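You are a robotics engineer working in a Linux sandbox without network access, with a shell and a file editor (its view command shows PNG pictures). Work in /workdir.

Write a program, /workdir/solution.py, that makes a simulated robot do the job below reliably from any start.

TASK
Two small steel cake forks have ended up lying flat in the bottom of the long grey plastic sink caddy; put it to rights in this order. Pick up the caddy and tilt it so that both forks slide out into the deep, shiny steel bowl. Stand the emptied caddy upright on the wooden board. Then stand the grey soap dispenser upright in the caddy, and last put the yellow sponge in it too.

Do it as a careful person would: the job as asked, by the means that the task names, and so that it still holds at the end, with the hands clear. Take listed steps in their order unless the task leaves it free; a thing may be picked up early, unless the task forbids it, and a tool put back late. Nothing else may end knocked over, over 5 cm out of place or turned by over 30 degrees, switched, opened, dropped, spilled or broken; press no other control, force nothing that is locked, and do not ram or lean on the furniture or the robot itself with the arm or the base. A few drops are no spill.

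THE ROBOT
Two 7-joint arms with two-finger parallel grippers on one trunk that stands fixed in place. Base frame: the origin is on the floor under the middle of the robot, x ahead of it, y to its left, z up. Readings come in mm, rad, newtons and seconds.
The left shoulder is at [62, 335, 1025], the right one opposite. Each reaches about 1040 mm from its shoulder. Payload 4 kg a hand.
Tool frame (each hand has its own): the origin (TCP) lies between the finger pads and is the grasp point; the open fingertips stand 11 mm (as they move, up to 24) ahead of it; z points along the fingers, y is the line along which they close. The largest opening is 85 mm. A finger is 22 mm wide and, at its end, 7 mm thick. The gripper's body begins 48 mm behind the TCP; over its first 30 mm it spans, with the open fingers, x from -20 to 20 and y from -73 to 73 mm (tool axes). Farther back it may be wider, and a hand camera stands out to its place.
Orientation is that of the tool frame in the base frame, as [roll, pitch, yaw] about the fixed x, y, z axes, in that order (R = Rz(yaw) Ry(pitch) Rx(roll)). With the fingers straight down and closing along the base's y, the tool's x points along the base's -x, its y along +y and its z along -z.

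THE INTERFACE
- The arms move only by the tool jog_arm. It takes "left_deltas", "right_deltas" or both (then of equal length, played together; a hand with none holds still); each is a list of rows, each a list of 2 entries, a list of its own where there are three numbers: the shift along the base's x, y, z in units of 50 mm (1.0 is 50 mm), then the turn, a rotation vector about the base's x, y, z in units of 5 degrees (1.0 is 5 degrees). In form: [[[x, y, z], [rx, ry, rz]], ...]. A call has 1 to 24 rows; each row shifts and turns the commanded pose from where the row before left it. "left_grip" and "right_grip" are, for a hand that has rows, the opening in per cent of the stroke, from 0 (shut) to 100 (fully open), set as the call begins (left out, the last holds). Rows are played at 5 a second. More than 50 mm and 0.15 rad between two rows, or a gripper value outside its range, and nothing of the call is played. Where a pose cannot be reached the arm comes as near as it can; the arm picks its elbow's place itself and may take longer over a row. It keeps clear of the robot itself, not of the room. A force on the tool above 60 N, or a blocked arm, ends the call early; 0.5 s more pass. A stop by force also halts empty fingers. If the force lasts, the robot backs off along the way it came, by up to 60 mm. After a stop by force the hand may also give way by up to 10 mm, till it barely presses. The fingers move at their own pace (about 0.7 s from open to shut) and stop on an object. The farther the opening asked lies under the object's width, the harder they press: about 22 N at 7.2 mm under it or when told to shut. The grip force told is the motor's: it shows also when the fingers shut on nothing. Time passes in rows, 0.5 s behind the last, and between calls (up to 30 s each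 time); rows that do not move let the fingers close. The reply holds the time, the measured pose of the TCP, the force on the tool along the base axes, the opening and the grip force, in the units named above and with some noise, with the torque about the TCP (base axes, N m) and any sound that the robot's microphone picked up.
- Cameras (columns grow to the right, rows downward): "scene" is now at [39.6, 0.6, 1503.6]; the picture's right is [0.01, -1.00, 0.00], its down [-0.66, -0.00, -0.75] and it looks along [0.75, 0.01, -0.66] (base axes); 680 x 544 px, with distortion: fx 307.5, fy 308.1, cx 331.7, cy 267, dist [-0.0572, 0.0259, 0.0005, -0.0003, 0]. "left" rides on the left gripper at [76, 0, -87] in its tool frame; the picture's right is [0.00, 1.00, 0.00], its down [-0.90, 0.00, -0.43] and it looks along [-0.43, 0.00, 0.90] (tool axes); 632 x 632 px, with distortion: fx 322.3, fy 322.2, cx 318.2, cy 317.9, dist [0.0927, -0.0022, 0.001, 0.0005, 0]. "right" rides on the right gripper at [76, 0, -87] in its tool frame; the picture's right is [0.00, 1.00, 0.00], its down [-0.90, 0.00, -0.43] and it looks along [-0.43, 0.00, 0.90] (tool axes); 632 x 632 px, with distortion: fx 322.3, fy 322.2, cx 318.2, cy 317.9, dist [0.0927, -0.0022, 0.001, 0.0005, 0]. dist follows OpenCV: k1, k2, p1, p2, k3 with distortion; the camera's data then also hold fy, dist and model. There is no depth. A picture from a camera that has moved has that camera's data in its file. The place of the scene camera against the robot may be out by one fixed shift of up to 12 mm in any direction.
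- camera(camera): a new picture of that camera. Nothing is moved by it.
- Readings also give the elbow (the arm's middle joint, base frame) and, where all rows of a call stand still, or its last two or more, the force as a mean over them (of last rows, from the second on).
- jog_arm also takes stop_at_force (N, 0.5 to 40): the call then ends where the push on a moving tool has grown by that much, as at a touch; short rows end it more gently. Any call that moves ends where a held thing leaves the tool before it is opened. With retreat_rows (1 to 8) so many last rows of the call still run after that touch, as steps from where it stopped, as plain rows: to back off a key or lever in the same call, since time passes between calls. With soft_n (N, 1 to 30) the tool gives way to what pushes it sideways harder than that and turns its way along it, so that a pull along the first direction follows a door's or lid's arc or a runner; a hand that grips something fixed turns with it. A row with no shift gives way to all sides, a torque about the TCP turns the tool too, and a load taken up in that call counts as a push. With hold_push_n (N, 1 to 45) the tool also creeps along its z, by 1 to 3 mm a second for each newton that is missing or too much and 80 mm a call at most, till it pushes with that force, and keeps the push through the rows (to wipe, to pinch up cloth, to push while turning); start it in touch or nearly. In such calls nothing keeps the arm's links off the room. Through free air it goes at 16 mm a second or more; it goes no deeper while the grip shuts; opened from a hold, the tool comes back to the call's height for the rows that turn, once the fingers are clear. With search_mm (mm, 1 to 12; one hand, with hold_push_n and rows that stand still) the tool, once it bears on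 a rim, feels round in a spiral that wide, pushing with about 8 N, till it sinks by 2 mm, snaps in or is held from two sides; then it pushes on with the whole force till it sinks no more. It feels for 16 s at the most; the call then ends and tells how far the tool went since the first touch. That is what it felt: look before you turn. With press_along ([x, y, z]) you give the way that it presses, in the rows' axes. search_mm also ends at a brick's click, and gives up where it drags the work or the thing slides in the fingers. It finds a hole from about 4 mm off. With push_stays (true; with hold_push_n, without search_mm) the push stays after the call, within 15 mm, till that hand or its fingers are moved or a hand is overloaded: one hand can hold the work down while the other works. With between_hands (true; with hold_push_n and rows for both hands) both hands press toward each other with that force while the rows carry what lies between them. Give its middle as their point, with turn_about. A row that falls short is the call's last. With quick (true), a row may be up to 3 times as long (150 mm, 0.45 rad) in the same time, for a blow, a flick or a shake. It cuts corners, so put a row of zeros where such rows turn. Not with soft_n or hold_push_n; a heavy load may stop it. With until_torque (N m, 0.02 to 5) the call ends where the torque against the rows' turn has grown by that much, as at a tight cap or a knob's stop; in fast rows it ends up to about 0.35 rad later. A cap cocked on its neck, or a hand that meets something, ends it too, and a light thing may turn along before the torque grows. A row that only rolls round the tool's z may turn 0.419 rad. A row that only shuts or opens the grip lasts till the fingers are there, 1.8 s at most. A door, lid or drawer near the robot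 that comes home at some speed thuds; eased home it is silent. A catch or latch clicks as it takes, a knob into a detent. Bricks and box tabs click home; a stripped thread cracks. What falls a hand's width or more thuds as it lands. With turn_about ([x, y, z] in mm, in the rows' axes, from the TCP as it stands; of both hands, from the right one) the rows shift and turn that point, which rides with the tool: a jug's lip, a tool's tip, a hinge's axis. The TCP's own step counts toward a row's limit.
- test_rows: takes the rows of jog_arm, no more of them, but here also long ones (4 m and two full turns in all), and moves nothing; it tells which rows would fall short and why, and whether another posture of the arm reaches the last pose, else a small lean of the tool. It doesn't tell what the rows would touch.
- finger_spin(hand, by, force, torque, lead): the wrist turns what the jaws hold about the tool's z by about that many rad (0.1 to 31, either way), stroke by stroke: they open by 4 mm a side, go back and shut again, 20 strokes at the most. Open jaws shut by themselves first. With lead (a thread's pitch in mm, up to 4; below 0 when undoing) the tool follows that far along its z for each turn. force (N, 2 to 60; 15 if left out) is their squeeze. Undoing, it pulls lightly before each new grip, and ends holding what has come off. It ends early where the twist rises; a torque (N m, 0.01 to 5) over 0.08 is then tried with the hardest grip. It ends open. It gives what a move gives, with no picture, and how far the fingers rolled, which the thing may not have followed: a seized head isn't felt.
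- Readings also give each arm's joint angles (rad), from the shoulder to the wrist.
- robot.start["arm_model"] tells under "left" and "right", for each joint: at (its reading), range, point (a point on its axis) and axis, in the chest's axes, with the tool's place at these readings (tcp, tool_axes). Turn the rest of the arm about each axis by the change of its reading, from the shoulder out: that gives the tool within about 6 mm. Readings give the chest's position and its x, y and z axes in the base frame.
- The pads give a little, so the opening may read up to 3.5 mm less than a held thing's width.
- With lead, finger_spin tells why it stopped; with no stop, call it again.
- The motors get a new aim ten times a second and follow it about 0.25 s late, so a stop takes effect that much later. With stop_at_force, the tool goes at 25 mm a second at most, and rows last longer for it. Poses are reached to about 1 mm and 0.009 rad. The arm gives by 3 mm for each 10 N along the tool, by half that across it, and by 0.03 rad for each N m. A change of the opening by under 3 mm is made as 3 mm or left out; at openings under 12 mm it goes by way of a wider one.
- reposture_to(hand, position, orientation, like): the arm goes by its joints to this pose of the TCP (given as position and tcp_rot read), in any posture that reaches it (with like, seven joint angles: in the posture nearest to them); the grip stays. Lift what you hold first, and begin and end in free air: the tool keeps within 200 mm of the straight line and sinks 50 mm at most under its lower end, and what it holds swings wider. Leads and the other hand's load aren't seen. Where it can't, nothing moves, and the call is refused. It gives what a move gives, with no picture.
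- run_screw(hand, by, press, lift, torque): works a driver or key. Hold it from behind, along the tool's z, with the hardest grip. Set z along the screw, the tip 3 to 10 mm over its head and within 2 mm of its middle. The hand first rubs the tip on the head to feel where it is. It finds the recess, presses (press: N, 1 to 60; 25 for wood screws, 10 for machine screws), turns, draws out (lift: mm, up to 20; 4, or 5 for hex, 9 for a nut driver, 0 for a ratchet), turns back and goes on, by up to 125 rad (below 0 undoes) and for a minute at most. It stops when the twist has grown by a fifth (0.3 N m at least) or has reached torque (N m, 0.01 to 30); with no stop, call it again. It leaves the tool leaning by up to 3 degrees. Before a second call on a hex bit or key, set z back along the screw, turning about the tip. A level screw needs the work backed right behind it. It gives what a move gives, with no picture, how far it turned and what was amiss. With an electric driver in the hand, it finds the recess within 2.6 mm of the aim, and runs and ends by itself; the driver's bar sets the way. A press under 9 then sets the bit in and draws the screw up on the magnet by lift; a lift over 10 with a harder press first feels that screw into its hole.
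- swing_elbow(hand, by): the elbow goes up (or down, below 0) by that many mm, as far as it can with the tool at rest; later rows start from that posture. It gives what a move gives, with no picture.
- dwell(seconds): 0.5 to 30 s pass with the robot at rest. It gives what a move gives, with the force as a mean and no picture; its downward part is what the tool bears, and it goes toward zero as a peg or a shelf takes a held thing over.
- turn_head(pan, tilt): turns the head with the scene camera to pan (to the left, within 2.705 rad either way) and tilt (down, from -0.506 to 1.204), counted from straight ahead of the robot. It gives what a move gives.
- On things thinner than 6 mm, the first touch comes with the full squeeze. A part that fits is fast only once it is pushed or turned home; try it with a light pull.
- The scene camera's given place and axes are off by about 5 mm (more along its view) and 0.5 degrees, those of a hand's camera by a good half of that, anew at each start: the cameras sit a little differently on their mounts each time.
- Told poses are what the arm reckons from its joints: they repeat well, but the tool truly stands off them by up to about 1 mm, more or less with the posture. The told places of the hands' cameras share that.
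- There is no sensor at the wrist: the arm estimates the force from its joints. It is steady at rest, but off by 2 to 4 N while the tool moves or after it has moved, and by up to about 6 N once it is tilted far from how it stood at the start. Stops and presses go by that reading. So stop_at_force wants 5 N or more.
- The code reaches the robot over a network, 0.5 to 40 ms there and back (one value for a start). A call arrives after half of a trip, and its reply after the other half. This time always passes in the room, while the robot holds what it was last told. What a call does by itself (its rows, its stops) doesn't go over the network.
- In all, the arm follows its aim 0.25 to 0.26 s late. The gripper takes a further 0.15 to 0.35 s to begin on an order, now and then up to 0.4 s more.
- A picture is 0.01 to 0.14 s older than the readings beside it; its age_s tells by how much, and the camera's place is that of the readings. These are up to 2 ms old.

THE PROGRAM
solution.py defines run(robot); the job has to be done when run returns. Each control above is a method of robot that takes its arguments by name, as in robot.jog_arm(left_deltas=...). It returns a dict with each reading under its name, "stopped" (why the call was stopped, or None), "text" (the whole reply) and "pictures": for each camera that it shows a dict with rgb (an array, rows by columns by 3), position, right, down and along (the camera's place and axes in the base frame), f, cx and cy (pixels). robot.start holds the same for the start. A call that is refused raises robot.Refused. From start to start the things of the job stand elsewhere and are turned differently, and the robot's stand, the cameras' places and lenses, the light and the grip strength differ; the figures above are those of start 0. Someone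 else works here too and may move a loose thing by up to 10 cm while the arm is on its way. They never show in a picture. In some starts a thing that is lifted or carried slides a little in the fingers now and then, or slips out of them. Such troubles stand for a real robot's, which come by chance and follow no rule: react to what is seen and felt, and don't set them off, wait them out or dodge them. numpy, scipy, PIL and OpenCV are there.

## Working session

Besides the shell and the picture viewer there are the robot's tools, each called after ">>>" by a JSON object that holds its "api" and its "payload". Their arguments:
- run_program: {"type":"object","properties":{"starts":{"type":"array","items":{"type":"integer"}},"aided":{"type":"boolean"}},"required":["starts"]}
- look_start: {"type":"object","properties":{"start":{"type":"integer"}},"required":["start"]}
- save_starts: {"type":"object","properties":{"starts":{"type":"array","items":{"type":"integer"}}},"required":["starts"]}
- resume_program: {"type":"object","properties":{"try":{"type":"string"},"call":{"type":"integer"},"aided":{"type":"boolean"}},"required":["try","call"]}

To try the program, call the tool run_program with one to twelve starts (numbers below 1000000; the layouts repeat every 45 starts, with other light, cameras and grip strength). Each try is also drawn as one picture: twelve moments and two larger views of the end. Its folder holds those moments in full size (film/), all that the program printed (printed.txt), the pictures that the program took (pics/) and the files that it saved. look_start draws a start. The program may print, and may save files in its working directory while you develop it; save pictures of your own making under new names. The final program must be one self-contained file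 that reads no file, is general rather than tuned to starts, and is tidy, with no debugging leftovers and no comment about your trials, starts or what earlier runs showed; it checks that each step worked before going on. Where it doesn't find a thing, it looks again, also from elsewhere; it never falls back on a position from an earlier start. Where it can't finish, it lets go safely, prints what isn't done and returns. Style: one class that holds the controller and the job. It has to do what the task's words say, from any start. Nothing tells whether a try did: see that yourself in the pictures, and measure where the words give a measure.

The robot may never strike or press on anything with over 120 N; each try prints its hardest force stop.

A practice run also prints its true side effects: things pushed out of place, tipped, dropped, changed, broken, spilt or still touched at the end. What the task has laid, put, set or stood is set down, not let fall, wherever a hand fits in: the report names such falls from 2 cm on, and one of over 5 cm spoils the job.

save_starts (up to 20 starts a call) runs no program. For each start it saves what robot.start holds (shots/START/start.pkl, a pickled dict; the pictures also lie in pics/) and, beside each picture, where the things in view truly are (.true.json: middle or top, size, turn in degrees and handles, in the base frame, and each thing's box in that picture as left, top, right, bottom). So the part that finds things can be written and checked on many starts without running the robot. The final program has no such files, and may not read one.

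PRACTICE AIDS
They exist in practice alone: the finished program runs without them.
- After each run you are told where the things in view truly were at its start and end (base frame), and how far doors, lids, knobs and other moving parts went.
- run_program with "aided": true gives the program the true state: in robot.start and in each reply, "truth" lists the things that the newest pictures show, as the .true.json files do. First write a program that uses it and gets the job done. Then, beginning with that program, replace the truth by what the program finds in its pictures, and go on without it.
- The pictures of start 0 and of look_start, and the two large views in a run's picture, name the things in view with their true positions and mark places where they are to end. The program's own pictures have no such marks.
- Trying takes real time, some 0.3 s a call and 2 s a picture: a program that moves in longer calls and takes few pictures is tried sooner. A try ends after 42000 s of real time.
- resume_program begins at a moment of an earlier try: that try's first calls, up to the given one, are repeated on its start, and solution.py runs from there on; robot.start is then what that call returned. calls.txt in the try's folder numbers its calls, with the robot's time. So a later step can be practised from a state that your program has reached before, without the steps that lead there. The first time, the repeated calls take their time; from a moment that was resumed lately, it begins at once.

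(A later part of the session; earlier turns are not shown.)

```bash
cd /workdir; cat src/00_head.py
```

```text
"""Empty the sink caddy into the steel bowl, stand it on the board and stock it.

Lengths are in mm. A pose is a 4x4 matrix in the base frame; a thing's own frame
has its origin in the middle of its foot, x along its length and z up.
"""
import collections
import copy
import functools
import itertools
import types

import cv2
import numpy as np
from scipy import spatial
from scipy.spatial.transform import Rotation

HANDS = ("left", "right")
CAMERAS = ("scene", *HANDS)
COUNTER = 900.0
STROKE = 85.0

# Sizes of the things: length, width, height.
CADDY = (204.0, 90.0, 55.0)
CADDY_INSIDE = (188.0, 73.0)
CADDY_WALL = 6.0
BOARD = (190.0, 145.0, 12.0)
SPONGE = (50.0, 50.0, 30.0)
BOWL_RADIUS, BOWL_HEIGHT = 73.0, 111.0
BOTTLE_WIDTH, NECK_WIDTH, NECK_HEIGHT = 56.0, 24.0, 124.0
NARROWING = ((10, 25, 26, 52), (141, 136, 120, 102))  # openings of the fingers round the bottle, and how high up

# How edges look: the middle and half range of the blueness inside them, the same for the
# greenness, the step in each that counts as plain, and the weights of that step in hue, of a step
# to brighter inside and of any step in brightness. The counter's own colour counts as neutral.
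LOOKS = {
    "grey": (0.08, 0.2, 0.0, 0.12, 0.04, np.inf, 0.85, 0.0, 0.15),
    "hollow": (0.2, 0.18, 0.0, 0.12, np.inf, np.inf, 0.0, -0.6, 0.0),
    "pale": (0.12, 0.11, 0.0, 0.12, 0.06, np.inf, 0.35, 0.0, 0.65),
    "wood": (-0.5, 0.38, 0.03, 0.15, -0.2, np.inf, 0.8, 0.0, 0.2),
    "yellow": (-0.95, 0.75, 0.4, 0.3, np.inf, 0.15, 0.85, 0.0, 0.15),
    "white": (0.0, 0.11, 0.0, 0.12, np.inf, np.inf, 0.0, 0.75, 0.25),
    "shaded": (0.0, 0.11, 0.0, 0.12, np.inf, np.inf, 0.0, 0.15, 0.75),
    "dark": (0.0, 9.0, 0.0, 9.0, np.inf, np.inf, 0.0, -1.0, 0.0),
    "light": (0.0, 9.0, 0.0, 9.0, np.inf, np.inf, 0.0, 1.0, 0.0),
    "any": (0.0, 9.0, 0.0, 9.0, np.inf, np.inf, 0.0, 0.0, 1.0),
}
# The convex parts of each thing: a look, then rings of length, width, corner radius, height (, x).
PARTS = {
    "board": (("wood", (189, 144, 1, 0), (189, 144, 1, 10)),),
    "caddy": (("grey", (186, 74, 12.5, 0), (205, 92, 18, 55)),),
    "bowl": (("any", (72, 72, 36, 0), (114, 114, 57, 40), (147, 147, 73.5, 111)),),
    "dispenser": (("pale", (52, 52, 26, 0), (55, 55, 27.5, 15), (55, 55, 27.5, 90), (20, 20, 10, 112)),
                  ("white", (56, 20, 3, 151, 17), (56, 20, 3, 159.5, 17))),
    "sponge": (("yellow", (50, 50, 3.5, 0), (50, 50, 3.5, 29.5)),),
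}
RIMS = {"caddy": ("hollow", (183, 72, 9, 53)), "bowl": ("any", (147, 147, 73.5, 111))}
# The edges of an open finger's pad that its hand's camera sees, as a line in the tool frame.
PAD = ((-10.8, 42.3, -16.4), (-10.8, 42.3, 11.3), (9.1, 42.3, 10.3), (9.1, 50, 10.3), (9.1, 50, -24.2),
       (9.1, 44.9, -24.2), (9.1, 44.9, 10.3))
# The ways in which each thing can lie: the height at which its colour shows, the headings worth
# trying, and its pose (position, yaw, pitch, roll) over the point under its middle.
LIES = {
    "board": ((12, range(0, 180, 6), ()),),
    "caddy": ((30, range(0, 180, 6), ()),),
    "bowl": ((60, (0,), ()),),
    "dispenser": ((50, range(0, 360, 45), ()), (28, range(0, 360, 10), ((-50, 0, 28), 0, 90))),
    "sponge": ((20, range(0, 90, 15), ()), (30, range(0, 180, 15), ((0, 15, 25), 0, 0, 90))),
}
ALIKE = {"board": 180, "caddy": 180, "bowl": 1, "dispenser": 360, "sponge": 90}  # after such a turn
FOUND = {"board": 0.45, "caddy": 0.48, "bowl": 0.64, "dispenser": 0.5, "sponge": 0.3}  # least agreement

# What each thing fills, as upright blocks: x0, x1, y0, y1, z0, z1, corner radius.
SOLIDS = {
    "caddy": ((-102, 102, 36, 45, 0, 55, 0), (-102, 102, -45, -36, 0, 55, 0),
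              (93, 102, -45, 45, 0, 55, 0), (-102, -93, -45, 45, 0, 55, 0),
              (-95, 95, -38, 38, 0, 9, 0)),
    "bowl": ((-60, 60, -60, 60, 0, 55, 60), (-75, 75, -75, 75, 55, 111, 75)),
    "board": ((-95, 95, -73, 73, 0, 12, 0),),
    "sponge": ((-26, 26, -26, 26, 0, 30, 0),),
    "dispenser": ((-28, 28, -28, 28, 0, 88, 28), (-22, 22, -22, 22, 88, 104, 22),
                  (-15, 15, -15, 15, 104, 146, 15), (-13, 47, -12, 12, 146, 162, 5)),
}

# The kitchen's fittings, in a frame at the inner corner of the counter's edge with x across
# the sink's run and y along it. Where that frame lies is measured anew from the pictures.
SINK = (265.0, 348.0, 180.0)  # x, y, radius
BASIN_RADIUS, BASIN_FLOOR = 168.0, 749.0
BASIN_EXIT = (230.0, 310.0, 0.0)  # a thing comes up out of the sink here, clear of the tap
FITTINGS = (
    (585, 700, -700, 1200, 0, 2500, 0), (-900, 700, -700, -575, 0, 2500, 0),  # walls
    (574, 700, 280, 1200, 0, 2500, 0),  # window
    (265, 600, -600, 315, 1372, 2500, 0), (-900, 600, -600, -278, 1372, 2500, 0),  # wall units
    (235, 600, -600, 315, 1480, 2500, 0), (-900, 600, -600, -250, 1480, 2500, 0),  # their handles
    (-560, 360, -600, -410, 1090, 1400, 0),  # shelf
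    (272, 600, -385, 10, 900, 1025, 15), (298, 426, -126, 3, 900, 1106, 40),  # rack, spoons
    (140, 272, -440, -308, 900, 1065, 66),  # stacked bowls
    (-270, -20, -490, -303, 900, 1035, 30), (-395, -319, -288, -212, 900, 1030, 38),  # glasses
    (-570, -355, -560, -255, 900, 1125, 40),  # jug
    (-695, -580, -295, -178, 900, 965, 57),  # cup and saucer
    (478, 528, 352, 404, 900, 1200, 25), (300, 520, 360, 402, 1110, 1215, 20),  # tap
    (298, 345, 362, 408, 1040, 1130, 23),  # spout
    (480, 516, 305, 360, 938, 974, 5), (404, 500, 298, 319, 950, 976, 8),  # lever
    (410, 580, 560, 740, 900, 1150, 80), (20, 240, 590, 830, 900, 960, 30),  # plant, cloth
    (0, 600, 800, 1200, 900, 1000, 0), (90, 330, 880, 1200, 900, 1120, 50),  # hob, pot
)
UNSEEN = ((0, 600, -600, 600, 900, 1065, 0), (-600, 600, -600, 0, 900, 1065, 0))
SURVEY = ((110, -70, 930), (-130, -130, 920), (470, 150, 990),  # points to look at, in this order
          (180, 120, 930), (120, -230, 920), (-330, -110, 920), (270, 360, 900), (60, 400, 900))
TRUNK = ((-150, 115, -400, 400, 0, 900, 20), (-130, 110, -110, 110, 900, 1620, 90))

# Openings of the fingers for each thing: to squeeze it, and the least that shows that it is held;
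# then by how much they open to let it go.
Hold = collections.namedtuple("Hold", "squeeze least release")
HOLDS = {"caddy": Hold(0, 2.5, 22), "dispenser": Hold(0, 6, 18), "sponge": Hold(33, 25, 12)}
SUPPORTS = {"caddy": "board", "dispenser": "caddy", "sponge": "caddy"}  # where each thing is to end
STANDOFF = 100.0  # how far back along the fingers a grasp begins and ends
DIP = 16.0  # how far the fingers sink away from under the pump's nozzle
CARRY_HEIGHTS = (35, 90, 150, 215)
POUR_TILTS = (78, 88, 98, 108, 118)
SHAKE_TILTS = (118, 108, 98, 88, 78, 88, 98, 108, 118, 128, 118)
POUR_BACK = 55.0  # the caddy's lip stays this far short of the bowl's middle: forks topple far over it
POUR_GAP = 12.0
FORK_ROOM = -42.0  # a fork that stands in the far end reaches to here; the fingers stay behind it
DISPENSER_SEAT = 54.0  # from the middle of the caddy
WRIST = 310.0  # the wrist joint lies this far behind the TCP
EASY_REACH, FULL_REACH = 690.0, 730.0  # from the shoulder to the wrist
UNFIT = 1000.0  # a plan that costs this much collides or is out of reach


class GiveUp(Exception):
    """A step cannot be finished."""


class Mishap(Exception):
    """An attempt went wrong, but the step can be tried again."""


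def pose(position=(0, 0, 0), yaw=0.0, pitch=0.0, roll=0.0):
    """Poses from positions and angles in degrees; the arguments broadcast."""
    position = np.asarray(position, float)
    angles = np.stack(np.broadcast_arrays(roll, pitch, yaw, position[..., 0])[:3], -1)
    out = np.zeros(angles.shape[:-1] + (4, 4))
    turns = Rotation.from_euler("xyz", angles.reshape(-1, 3), degrees=True).as_matrix()
    out[..., :3, :3] = turns.reshape(angles.shape + (3,))
    out[..., :3, 3] = position
    out[..., 3, 3] = 1
    return out


def tool_pose(position, heading, lean):
    """A hand leaning from the vertical toward a heading; its camera is on the heading's side."""
    return pose(position, heading, -np.asarray(lean, float), 180.0)


def inverse(poses):
    return np.linalg.inv(poses)


def apply(poses, points):
    """Points (k, 3) given in the frames of poses (..., 4, 4), as (..., k, 3)."""
    return np.asarray(points, float) @ poses[..., :3, :3].swapaxes(-1, -2) + poses[..., None, :3, 3]


def shifted(poses, shift):
    out = np.array(poses)
    out[..., :3, 3] += shift
    return out


def yaw_of(poses):
    return np.degrees(np.arctan2(poses[..., 1, 0], poses[..., 0, 0]))


def tilt_of(poses):
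    return np.degrees(np.arccos(np.clip(poses[..., 2, 2], -1, 1)))


def is_tipped(place):
    return bool(tilt_of(place) > 20)


def turn_between(a, b):
    """Rotation vectors, about the base's axes, that take the poses a to the poses b."""
    turn = b[..., :3, :3] @ a[..., :3, :3].swapaxes(-1, -2)
    return Rotation.from_matrix(turn.reshape(-1, 3, 3)).as_rotvec().reshape(turn.shape[:-1])


def glide(a, b, steps, long_way=False):
    """The poses (..., steps, 4, 4) after a, up to b, shifting and turning evenly."""
    a, b = np.broadcast_arrays(a, b)
    turn = turn_between(a, b)
    angle = np.linalg.norm(turn, axis=-1, keepdims=True) + 1e-9
    turn = turn * np.where(np.asarray(long_way)[..., None], 1 - 2 * np.pi / angle, 1)
    share = np.arange(1, steps + 1)[:, None] / steps
    part = turn[..., None, :] * share
    turns = Rotation.from_rotvec(part.reshape(-1, 3)).as_matrix().reshape(part.shape + (3,))
    out = np.repeat(a[..., None, :, :], steps, -3)
    out[..., :3, :3] = turns @ out[..., :3, :3]
    out[..., :3, 3] += (b - a)[..., None, :3, 3] * share
    return out


def combinations(*choices):
    """All combinations of the choices, as one array for each of them."""
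    return np.array(list(itertools.product(*choices)), float).T


def blocks(frame, bounds):
    """Rows of x, y, cosine, sine, half length, half width, corner radius, bottom, top."""
    bounds = np.array(bounds, float)
    middle = apply(frame, np.c_[bounds[:, 0:2].mean(1), bounds[:, 2:4].mean(1), bounds[:, 4]])
    yaw = np.full(len(bounds), np.radians(yaw_of(frame)))
    return np.c_[middle[:, :2], np.cos(yaw), np.sin(yaw), np.diff(bounds[:, 0:2]) / 2,
                 np.diff(bounds[:, 2:4]) / 2, bounds[:, 6], bounds[:, 4:6] + frame[2, 3]]


def around(centres, radii):
    return [(x - r, x + r, y - r, y + r, z - r, z + r, r) for (x, y, z), r in zip(centres, radii)]


def clearance(centres, radii, obstacles):
    """The smallest gap between spheres (n, k, 3) and blocks, for each of the n."""
    gap = np.full(len(centres), 200.0)
    low, high = centres.min(0) - radii[:, None], centres.max(0) + radii[:, None]
    for x, y, cos, sin, long, wide, corner, bottom, top in obstacles:
        reach = np.abs([[cos, sin], [sin, cos]]) @ (long, wide)
        near = ((low < (x + reach[0] + 60, y + reach[1] + 60, top + 60))
                & (high > (x - reach[0] - 60, y - reach[1] - 60, bottom - 60))).all(1)
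        if not near.any():
            continue
        dx, dy, z = np.moveaxis(centres[:, near] - (x, y, 0), -1, 0)
        u = np.abs(dx * cos + dy * sin) - long + corner
        v = np.abs(dy * cos - dx * sin) - wide + corner
        flat = np.hypot(u.clip(0), v.clip(0)) + np.maximum(u, v).clip(None, 0) - corner
        high_by = np.maximum(bottom - z, z - top)
        away = np.hypot(flat.clip(0), high_by.clip(0)) + np.maximum(flat, high_by).clip(None, 0)
        gap = np.minimum(gap, (away - radii[near]).min(1))
    return gap


def on_counter(points, margin):
    """Whether points, given in the kitchen's frame, lie over the counter and not over the sink."""
    x, y = points[..., 0], points[..., 1]
    return (np.maximum(x, -y) > margin) & (np.hypot(x - SINK[0], y - SINK[1]) > SINK[2] + margin)


def over_worktop(points):
    """How far points, given in the kitchen's frame, are clear of the worktop and the sink."""
    x, y, z = np.moveaxis(points, -1, 0)
    in_sink = BASIN_RADIUS - np.hypot(x - SINK[0], y - SINK[1])
    aside, above = np.maximum(in_sink, np.minimum(-x, y)), z - COUNTER
    gap = np.hypot(aside.clip(0), above.clip(0)) + np.maximum(aside, above).clip(None, 0)
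    return np.where(in_sink > 0, np.minimum(gap, z - BASIN_FLOOR), gap)


def fingertip(opening):
    """How far the fingertips stand ahead of the TCP."""
    return np.sqrt(57.1 ** 2 - (opening / 2 - 4.9) ** 2) - 32.0


def hand_spheres(opening):
    """Spheres (x, y, z, radius) in the tool frame that cover the hand and its camera."""
    tip, half = fingertip(opening), opening / 2
    spheres = [(0, 0, -68, 20), (0, 0, -112, 42), (0, 0, -155, 45), (0, 0, -205, 47),
               (0, 0, -255, 48), (0, 0, -308, 60), (83, 0, -98, 28), (52, 0, -116, 13),
               (58, 0, -155, 22)]
    for side in (-1, 1):
        spheres += [(x, side * (half + 3.5), tip - back, 3.8)
                    for x in (-7.5, 7.5) for back in (3.5, 14, 25)]
        spheres += [(x, side * (half + 7), tip - 36, 7) for x in (-6, 6)]
        spheres += [(0, side * (half + 13), tip - 52, 15), (0, side * 25, -68, 20),
                    (0, side * (46 + opening / 7), -66, 17), (0, side * 50, -86, 18),
                    (58, side * 30, -155, 20), (-48, side * 8, -93, 15), (-48, side * 8, -111, 15)]
    return np.array(spheres, float)


def load_spheres(name):
    """Spheres (x, y, z, radius) in a thing's frame that outline it while it is carried."""
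    if name == "caddy":
        return np.c_[combinations((-92, -46, 0, 46, 92), (-35, 35), (10, 45)).T, np.full(20, 10.0)]
    if name == "sponge":
        return np.c_[combinations((-22, 22), (-22, 22), (4, 26)).T, np.full(8, 4.0)]
    return np.array([(0, 0, 18, 28), (0, 0, 70, 28), (0, 0, 108, 15), (0, 0, 130, 10), (0, 0, 155, 11),
                     (18, 0, 155, 11), (36, 0, 155, 11)], float)


def width_between_pads(name, grips):
    if name == "sponge":
        return np.abs(grips[..., 1, :3]).round() @ SPONGE - 3
    if name == "dispenser":
        return np.where(inverse(grips)[..., 2, 3] > NECK_HEIGHT - 20, NECK_WIDTH, BOTTLE_WIDTH)
    return np.full(grips.shape[:-2], CADDY_WALL)


def lowest(places, name):
    if name == "dispenser":
        ends = apply(places, [(0, 0, 0), (0, 0, 90)])[..., 2]
        return ends.min(-1) - BOTTLE_WIDTH / 2 * np.sin(np.radians(tilt_of(places)))
    spheres = load_spheres(name)
    return (apply(places, spheres[:, :3])[..., 2] - spheres[:, 3]).min(-1)


def solid(name, place):
    """The blocks that a thing fills, also when it lies on its side."""
    if not is_tipped(place):
        return blocks(place, SOLIDS[name])
    spheres = load_spheres(name)
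    return blocks(pose(), around(apply(place, spheres[:, :3]), spheres[:, 3]))


def raised(places, name, floor):
    """The places, moved up or down until the thing's lowest point is at the floor."""
    return shifted(places, (floor - lowest(places, name))[..., None] * (0, 0, 1))


def cheapest(cost, count):
    order = np.argsort(cost)[:count]
    return order[cost[order] < UNFIT]


def backed(tools, distance):
    return tools @ pose((0, 0, -distance))


def is_under_pump(name, tools, grips):
    """Whether the upright dispenser is held so high up that its nozzle may rest on the hand."""
    return (name == "dispenser") & (inverse(grips)[..., 2, 3] > 100) & (tilt_of(tools @ grips) < 20)


def leaving(name, tools, grips):
    """Where tools go after letting go: back along the fingers, but not up against a nozzle."""
    away = backed(tools, STANDOFF)
    rise = ((away - tools)[..., 2, 3] + DIP).clip(0) * is_under_pump(name, tools, grips)
    return shifted(away, rise[..., None] * (0, 0, -1))


def best_of_each(cost, groups, count):
    """Indices of the lowest costs within each of some equal runs."""
    cost = cost.reshape(groups, -1)
    return (np.argsort(cost, axis=1)[:, :count] + cost.shape[1] * np.arange(groups)[:, None]).ravel()
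```

```bash
cd /workdir; cat src/05_view.py src/10_ctl.py
```

```text
# ------------------------------------------------------------------------------------ pictures

def ring(length, width, corner, z, x=0.0):
    """Points round a level rectangle with rounded corners."""
    quarter, step = combinations(range(4), range(5))
    angle, middle = np.radians(90 * quarter + 22.5 * step), np.radians(90 * quarter + 45)
    return np.c_[x + np.sign(np.cos(middle)) * (length / 2 - corner) + corner * np.cos(angle),
                 np.sign(np.sin(middle)) * (width / 2 - corner) + corner * np.sin(angle), 0 * angle + z]


def marks(a, b, faces, outward, look, spacing):
    """Marks along an edge: place, direction, its two faces, outward, length and how it looks."""
    length = np.linalg.norm(b - a)
    count = int(np.ceil(length / spacing - 1e-6))
    return [np.r_[a + (b - a) * (k + 0.5) / count, (b - a) / length, *faces, outward, length / count,
                  LOOKS[look]] for k in range(count)]


def hull_marks(hull, look, spacing):
    """Marks on a convex part's edges; they show where one of their two faces is turned away."""
    normals, rows = hull.equations[:, :3], []
    for face, corner in itertools.product(range(len(normals)), range(3)):
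        other = hull.neighbors[face, corner]
        if other > face and normals[face] @ normals[other] < 0.9995:
            a, b = hull.points[np.delete(hull.simplices[face], corner)]
            rows += marks(a, b, normals[[face, other]], normals[face] + normals[other], look, spacing)
    return rows


def line_marks(points, look, spacing):
    """Marks on a line that shows from all sides; seen from above, its inner side is on its left."""
    up = np.array([0.01, 0.0, 1.0])
    return [row for a, b in zip(points, points[1:])
            for row in marks(a, b, (up, -up), np.cross(b - a, up), look, spacing)]


def hull_of(rings):
    return spatial.ConvexHull(np.concatenate([ring(*size) for size in rings]))


@functools.cache
def hulls_of(name):
    return [hull_of(rings) for _, *rings in PARTS[name]]


@functools.cache
def faces_of(name):
    return [np.unique(hull.equations.round(4) + 0.0, axis=0) for hull in hulls_of(name)]


@functools.cache
def marks_of(name, tipped=False):
    """The marks by which a thing, the pads, the sink or the sink with the counter's edge is known."""
    if name == "pads":
        return np.array([row for side in (-1, 1) for row in line_marks(np.array(PAD) * (1, side, 1), "any", 3)])
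    if name in ("sink", "room"):
        turn = np.radians(np.arange(0, 361, 7.5))
        rows = line_marks(np.c_[SINK[0] + SINK[2] * np.cos(turn), SINK[1] + SINK[2] * np.sin(turn),
                                0 * turn + COUNTER], "dark", 30)
        if name == "room":
            rows += line_marks(np.array([(4, 750, COUNTER), (4, -8, COUNTER), (-650, -8, COUNTER)]), "light", 25)
        return np.array(rows)
    rows = [row for hull, (look, *_) in zip(hulls_of(name), PARTS[name])
            for row in hull_marks(hull, "shaded" if tipped and look == "white" else look,
                                  4 + np.ptp(hull.points) / 12)]
    if name in RIMS:
        look, size = RIMS[name]
        rows += line_marks(ring(*size)[np.r_[0:20, 0]], look, 20)
    return np.array(rows)


def placed(rows, place):
    """Marks as they lie when their thing stands at a place."""
    rows = rows.copy()
    rows[:, :15] = (rows[:, :15].reshape(-1, 5, 3) @ place[:3, :3].T).reshape(-1, 15)
    rows[:, :3] += place[:3, 3]
    return rows


def project(view, points):
    """Pixels of points; those that are behind the camera or far aside fall outside the picture."""
    x, y, z = np.moveaxis((points - view.frame[:3, 3]) @ view.frame[:3, :3], -1, 0)
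    ahead = z > 0.5 * np.hypot(x, y) + 1
    x, y = x / np.where(ahead, z, 1e4), y / np.where(ahead, z, 1e4)
    k1, k2, p1, p2, k3 = view.distortion
    r2 = x * x + y * y
    scale = 1 + r2 * (k1 + r2 * (k2 + r2 * k3)) + 2 * (p1 * y + p2 * x)
    pixels = np.stack([x * scale + p2 * r2, y * scale + p1 * r2], -1) * view.focus + view.middle
    return np.where(ahead[..., None], pixels, -9).astype(np.float32)


def sample(view, points):
    """Brightness, blueness, greenness and visibility at points, each shaped like the points."""
    pixels = project(view, points).reshape(-1, 2)
    padded = np.pad(pixels, ((0, -len(pixels) % 256 + 256), (0, 0))).reshape(-1, 256, 2)
    values = cv2.remap(view.layers, padded, None, cv2.INTER_LINEAR).reshape(-1, 4)[:len(pixels)]
    return values.T.reshape(4, *points.shape[:-1])


def make_view(picture, centres, radii):
    """A picture as layers of brightness and colour, blanked where spheres round the robot hide it."""
    frame = pose(picture["position"])
    frame[:3, :3] = np.transpose([picture["right"], picture["down"], picture["along"]])
    view = types.SimpleNamespace(frame=frame, distortion=np.array(picture["dist"], float),
                                 focus=(picture["f"], picture["fy"]), middle=(picture["cx"], picture["cy"]))
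    height, width = picture["rgb"].shape[:2]
    grid = np.mgrid[1.5:height:4, 1.5:width:4][::-1]
    flat = cv2.undistortPoints(((grid.reshape(2, -1).T - view.middle) / view.focus)[:, None],
                               np.eye(3), view.distortion)[:, 0]
    rays = np.c_[flat, np.ones(len(flat))] / np.sqrt(1 + (flat ** 2).sum(1, keepdims=True))
    centres = apply(inverse(frame), centres)
    tangent = (centres ** 2).sum(1) - radii ** 2
    hidden = (rays @ centres[tangent > 0].T > np.sqrt(tangent[tangent > 0])).any(1)
    hidden = cv2.dilate(hidden.reshape(grid.shape[1:]).astype(np.float32), np.ones((3, 3)))
    red, green, blue = np.moveaxis(np.log(cv2.GaussianBlur(picture["rgb"].astype(np.float32), (0, 0), 0.6) + 8), -1, 0)
    hues = cv2.GaussianBlur(np.dstack([blue - red, green - (red + blue) / 2]), (0, 0), 0.9)
    view.layers = np.dstack([(red + green + blue) / 3, hues, 1 - cv2.resize(hidden, (width, height))])
    return view


def hides(name, place, eye, points):
    """Whether a thing stands between an eye and each point; one can look into the open caddy."""
    eye, ways = apply(inverse(place), [eye])[0], (points - eye) @ place[:3, :3]
    hidden = np.zeros(len(points), bool)
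    for planes in faces_of(name):
        rate = ways @ planes[:, :3].T + 1e-9
        meets = (2.0 - planes[:, :3] @ eye - planes[:, 3]) / rate
        entries = np.where(rate < 0, meets, -np.inf)
        entry, leave = entries.max(1), np.where(rate > 0, meets, np.inf).min(1)
        from_top = (planes[entries.argmax(1), 2] > 0.99) & (name == "caddy")
        hidden |= (0 < entry) & (entry < leave) & (np.where(from_top, leave, entry) < 0.99)
    return hidden


def outline(view, rows, places, others=()):
    """The marks that show at each of some places, unless one of the other things hides them."""
    eye = view.frame[:3, 3]
    eyes = apply(inverse(places), [eye])[:, 0]
    first, second = (eyes @ rows[:, k:k + 3].T - (rows[:, :3] * rows[:, k:k + 3]).sum(1) for k in (6, 9))
    index, row = np.nonzero(first * second < 0)
    rows, turns = rows[row], places[index, :3, :3]
    sight = eyes[index] - rows[:, :3]
    distance = np.linalg.norm(sight, axis=1)
    outward = np.cross(rows[:, 3:6], sight) / distance[:, None]
    share = np.linalg.norm(outward, axis=1) + 1e-9
    outward *= (np.sign((outward * rows[:, 12:15]).sum(1)) / share)[:, None]
    points, along, outward = (np.einsum("nij,nj->ni", turns, own) for own in (rows[:, :3], rows[:, 3:6], outward))
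    points += places[index, :3, 3]
    clear = np.ones(len(points), bool)
    for name, place in others:
        clear &= ~hides(name, place, eye, points)
    return types.SimpleNamespace(
        index=index, points=points, along=along / share.clip(0.4)[:, None], outward=outward, clear=clear,
        pixel=distance / view.focus[0], length=rows[:, 15] * share, looks=rows[:, 16:].T)


def fits_colour(looks, blue, green):
    off = np.maximum(np.abs(blue - looks[0]) / looks[1], np.abs(green - looks[2]) / looks[3])
    return (3 - 3 * off).clip(0, 1)


def evidence(view, line, offsets, span):
    """How much the picture looks like the expected edge at offsets (k, s) outward of an outline's
    marks, comparing what lies span mm to either side; and whether it shows there at all."""
    span = np.maximum(span, 1.5 * line.pixel)[:, None, None]
    middles = line.points[:, None] + line.outward[:, None] * offsets[..., None]
    across, along = line.outward[:, None] * span, line.along[:, None] * span
    corners = np.array([[sample(view, middles + a * across + b * along) for b in (-1, 1)] for a in (-1, 1)])
    looks, inside = line.looks[..., None], corners[0].mean(0)
    layers = np.stack([corners[:, :, 0] / 0.1, corners[:, :, 1] / looks[4] + corners[:, :, 2] / looks[5]], 2)
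    step, drift = (layers[0] - layers[1]).mean(0), (layers[:, 0] - layers[:, 1]).mean(0)
    bright, hue = step / np.sqrt(step ** 2 + (2 * drift) ** 2 + 1)
    value = looks[6] * hue + looks[7] * bright + looks[8] * np.abs(bright)
    shown = (corners[:, :, 3].min((0, 1)) > 0.99) & line.clear[:, None]
    return value * fits_colour(looks, inside[1], inside[2]) * shown, shown


def tally(views, rows, places, span, play=(0,), others=()):
    """For each of some places: how much of its outline the views bear out, how much of it shows in
    them, and how long it is; edges may be off by play mm."""
    sums = np.zeros((3, len(places)))
    for view in views:
        line = outline(view, rows, places, others)
        value, shown = evidence(view, line, np.array([play], float), span)
        weight = line.length / line.pixel.clip(1) * shown.all(1)
        sums += [np.bincount(line.index, part, len(places))
                 for part in (weight * value.max(1), weight, line.length / len(views))]
    return sums


def agreement(views, rows, places, span, play=(0,), others=()):
    """How well the views bear out each of some places, from 0 to 1."""
    good, seen, whole = tally(views, rows, places, span, play, others)
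    return good / (seen + 0.1 * whole + 1e-9)


def shortlist(views, rows, places, others):
    """The few of many places that the views bear out best."""
    parts = np.array_split(places, len(places) // 3000 + 1)
    scores = np.concatenate([agreement(views, rows[::3], part, 6, (0,)) for part in parts])
    places = places[np.argsort(-scores)[:300]]
    scores = agreement(views, rows, places, 4, (-3, 3), others)
    return list(places[distinct(apply(places, [(0, 0, 0), (0, 0, 60)]).reshape(-1, 6), scores, 3, 35)])


def moved(place, pivot, steps):
    """A place after each of some steps: turns (rad) and shifts (mm) in the axes of a pivot."""
    moves = pose(steps[..., 3:])
    moves[..., :3, :3] = Rotation.from_rotvec(steps[..., :3]).as_matrix()
    return pivot @ moves @ inverse(pivot) @ place


def refine(views, rows, start, pivot, freedom, reaches=(14, 10, 7, 5, 4, 3), others=()):
    """Moves a place till its outline lies on the edges in the views.

    freedom tells how far it is likely to be turned and shifted in the pivot's axes; reaches tell
    how far, round by round, the edges are looked for. No view is trusted beyond half a pixel.
    """
    place, state, freedom = start, np.zeros(6), np.array(freedom, float)
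    steps = np.linspace(-1, 1, 15)
    for reach in reaches:
        stiffness, pull = np.eye(6), -state
        for view in views:
            line = outline(view, rows, place[None], others)
            offsets = np.maximum(reach, 2.5 * line.pixel)[:, None] * steps
            value, shown = evidence(view, line, offsets, reach / 5)
            value = value * (1 - 0.3 * steps ** 2)
            share = np.exp(12 * value)
            miss = (share * offsets).sum(1) / share.sum(1)
            weight = value.max(1).clip(0) ** 2 * line.length / line.pixel / 5
            weight *= shown[:, 3:-3].all(1) / (1 + (2 * miss / offsets[:, -1]) ** 2)
            weight /= (1 + weight.sum() / 8) * line.pixel ** 2
            points, outward = apply(inverse(pivot), line.points), line.outward @ pivot[:3, :3]
            slopes = np.c_[np.cross(points, outward), outward] * freedom
            stiffness += slopes.T @ (slopes * weight[:, None])
            pull = pull + slopes.T @ (weight * miss)
        state = state + np.linalg.solve(stiffness, pull)
        place = moved(start, pivot, state * freedom)
    return place


def search(views, rows, start, pivot, freedom, span, others=()):
    """Like refine, for a place whose edges may lie many times span mm off, among other edges."""
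    random, best = np.random.default_rng(0), np.zeros((1, 6))
    for count, spread in ((2400, 1.5), (600, 0.4), (300, 0.15)):
        tries = random.normal(size=(count // len(best), *best.shape)) * spread * np.sign(freedom) + best
        tries = np.r_[best, tries.reshape(-1, 6)]
        good, seen, _ = tally(views, rows, moved(start, pivot, tries * freedom), span, others=others)
        best = tries[np.argsort(1.5 * (tries ** 2).sum(1) + 0.3 * seen - good)[:10]]
    return refine(views, rows, moved(start, pivot, best[0] * freedom), pivot, freedom, (2 * span,) * 3, others)


def distinct(points, scores, count, apart):
    """Indices of the best scores whose points lie at least some way apart."""
    scores, chosen = scores.copy(), []
    while len(chosen) < count and len(scores) and scores.max() > 0:
        chosen.append(scores.argmax())
        scores[np.linalg.norm(points - points[chosen[-1]], axis=1) < apart] = 0
    return chosen

class CaddyJob:
    """Controller of the two arms and the job that they do."""

    def __init__(self, robot):
        self.robot = robot
        self.state = robot.start
        self.arms = {hand: self.read_arm(hand) for hand in HANDS}
        self.rests = {}
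        self.random = np.random.default_rng(0)
        self.mounts = {camera: pose() for camera in CAMERAS}  # corrections of the cameras' frames
        self.tints = {camera: [] for camera in CAMERAS}  # the counter's colour as each camera sees it
        self.room = None
        self.things = {}
        self.end_costs = (0.0, 0.0)
        self.poured = False
        self.tried = []  # poses of the tool at earlier grasps
        self.held = None  # name, hand and the thing's pose in the tool frame
        self.origin = None  # where that thing was picked up
        self.width = 0.0  # the opening of the fingers round it, when last checked

    # ------------------------------------------------------------------ readings and moves

    def call(self, control, **arguments):
        reply = getattr(self.robot, control)(**arguments)
        if "left_position" in reply:
            self.state = reply
        return reply

    def tool(self, hand):
        roll, pitch, yaw = np.degrees(self.state[hand + "_tcp_rot"])
        return pose(self.state[hand + "_position"], yaw, pitch, roll)

    def joints(self, hand):
        return np.array(self.state[hand + "_joint angles"], float)

    def opening(self, hand):
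        return float(np.clip(self.state[hand + "_grip_width"], 0, STROKE))

    @staticmethod
    def rows(start, path, stride, sweep):
        """Rows that follow a path of poses, each at most stride mm and sweep rad long."""
        path = np.concatenate([start[None], path.reshape(-1, 4, 4)])
        lengths = np.maximum(np.linalg.norm(np.diff(path[:, :3, 3], axis=0), axis=1) / stride,
                             np.linalg.norm(turn_between(path[:-1], path[1:]), axis=1) / sweep)
        fine = np.concatenate([path[:1]] + [glide(a, b, 16) for a, b in zip(path, path[1:])])
        along = np.r_[0, np.cumsum(np.repeat(lengths / 16 + 1e-9, 16))]
        marks = np.linspace(0, along[-1], int(along[-1]) + 2)
        index = np.interp(marks, along, np.arange(len(fine)))
        first = index.astype(int).clip(0, len(fine) - 2)
        share = (index - first)[:, None]
        stops = fine[first]
        stops[:, :3, :3] = Rotation.from_rotvec(
            turn_between(stops, fine[first + 1]) * share).as_matrix() @ stops[:, :3, :3]
        stops[:, :3, 3] += (fine[first + 1] - fine[first])[:, :3, 3] * share
        return np.stack([np.diff(stops[:, :3, 3], axis=0) / 50,
                         np.degrees(turn_between(stops[:-1], stops[1:])) / 5], 1).tolist()

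    def follow(self, hand, path, stride=30.0, sweep=0.1, **options):
        """Moves a hand along a path; tells whether it came to the end."""
        rows = self.rows(self.tool(hand), path, stride, sweep)
        for first in range(0, len(rows), 24):
            reply = self.call("jog_arm", **{hand + "_deltas": rows[first:first + 24]}, **options)
            if reply["stopped"] or "out of reach" in reply["text"]:
                break
        return self.is_at(hand, path.reshape(-1, 4, 4)[-1])

    def is_at(self, hand, goal):
        tool = self.tool(hand)
        return (np.linalg.norm(tool[:3, 3] - goal[:3, 3]) < 5
                and np.linalg.norm(turn_between(tool, goal)) < 0.04)

    def grip(self, hand, opening):
        still = [[[0, 0, 0], [0, 0, 0]]] * 4
        self.call("jog_arm", **{hand + "_deltas": still, hand + "_grip": 100 * opening / STROKE})
        return self.opening(hand)

    # -------------------------------------------------------------------------- kinematics

    def read_arm(self, hand):
        model = self.robot.start["arm_model"][hand]
        chest = pose(self.robot.start["chest position"])
        chest[:3, :3] = np.transpose(self.robot.start["chest axes"])
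        tool = pose(model["tcp"])
        tool[:3, :3] = Rotation.from_matrix(np.transpose(model["tool_axes"])).as_matrix()
        axes = np.array(model["axis"]) @ chest[:3, :3].T
        axes /= np.linalg.norm(axes, axis=1, keepdims=True)
        return {"at": np.array(model["at"]), "range": np.array(model["range"]), "axes": axes,
                "cross": np.cross(np.eye(3), axes[:, None]), "tool": chest @ tool,
                "points": apply(chest, model["point"])}

    def forward(self, hand, q):
        """Tool poses, joint places and joint axes for the postures q (n, 7)."""
        arm = self.arms[hand]
        frame = np.tile(np.eye(4), (len(q), 1, 1))
        step = frame.copy()
        points, axes = [], []
        for angle, point, axis, cross in zip((q - arm["at"]).T[..., None, None],
                                             arm["points"], arm["axes"], arm["cross"]):
            points.append(frame[:, :3, :3] @ point + frame[:, :3, 3])
            axes.append(frame[:, :3, :3] @ axis)
            turn = np.eye(3) + np.sin(angle) * cross + (1 - np.cos(angle)) * (cross @ cross)
            step[:, :3, :3], step[:, :3, 3] = turn, point - turn @ point
            frame = frame @ step
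        return frame @ arm["tool"], np.stack(points, 1), np.stack(axes, 1)

    def solve(self, hand, q, goals, rounds):
        """Postures near q that reach the goals, and by how many mm each misses."""
        low, high = self.arms[hand]["range"].T
        for turn in range(rounds + 1):
            tools, points, axes = self.forward(hand, q)
            error = np.c_[(goals - tools)[:, :3, 3] / 400, turn_between(tools, goals)]
            if turn == rounds:
                return q, 400 * np.linalg.norm(error, axis=1)
            moves = np.concatenate([np.cross(axes, tools[:, None, :3, 3] - points) / 400, axes], 2)
            gram = moves.swapaxes(1, 2) @ moves + 1e-3 * np.eye(6)
            change = (moves @ np.linalg.solve(gram, error[..., None]))[..., 0]
            change *= 0.5 / np.abs(change).max(1, keepdims=True).clip(0.5)
            q = (q + change).clip(low, high)

    def postures(self, hand, goals):
        """Several elbow-up postures for each goal: the goals' indices and the postures."""
        arm = self.arms[hand]
        shoulder = arm["points"][1]
        wrists = backed(goals, WRIST)[:, :3, 3] - shoulder
        within = np.flatnonzero(np.linalg.norm(wrists, axis=1) < FULL_REACH)
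        bearing = np.arctan2(wrists[within, 1], wrists[within, 0]) * arm["axes"][0, 2]
        swivel, flip = combinations((-0.8, 0, 0.8), (-1, 1))
        seeds = np.zeros((len(within), len(flip), 7))
        seeds[..., 0] = bearing[:, None] + swivel
        seeds[..., 1], seeds[..., 2], seeds[..., 3] = 0.5, swivel * self.handedness(hand), 1.3
        seeds[..., 5] = 0.7 * flip
        index = np.repeat(within, len(flip))
        if not len(index):
            return index, np.zeros((0, 7))
        q = seeds.reshape(-1, 7)
        for _ in range(3):
            tools, _, axes = self.forward(hand, q)
            spin = (turn_between(tools, goals[index]) * axes[:, 6]).sum(1)
            q[:, 6] = (q[:, 6] + spin + np.pi) % (2 * np.pi) - np.pi
            q, miss = self.solve(hand, q, goals[index], 6)
        return index[miss < 1], q[miss < 1]

    def handedness(self, hand):
        arm = self.arms[hand]
        upper_arm = arm["points"][3] - arm["points"][1]
        return -np.sign(arm["axes"][0, 2] * (arm["axes"][2] @ upper_arm))

    def body(self, hand, q, opening):
        """Centres (n, k, 3) and radii of spheres that cover an arm from above its shoulder on."""
        tools, points, _ = self.forward(hand, q)
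        shoulder, elbow, wrist = points[:, 1:2], points[:, 3:4], points[:, 5:6]
        upper = shoulder + (elbow - shoulder) * np.linspace(0.45, 1, 5)[:, None]
        fore = elbow + (wrist - elbow) * np.linspace(0.2, 0.8, 4)[:, None]
        spheres = hand_spheres(opening)
        return (np.concatenate([upper, fore, apply(tools, spheres[:, :3])], 1),
                np.r_[[58.0] * 5, [52.0] * 4, spheres[:, 3]])
```

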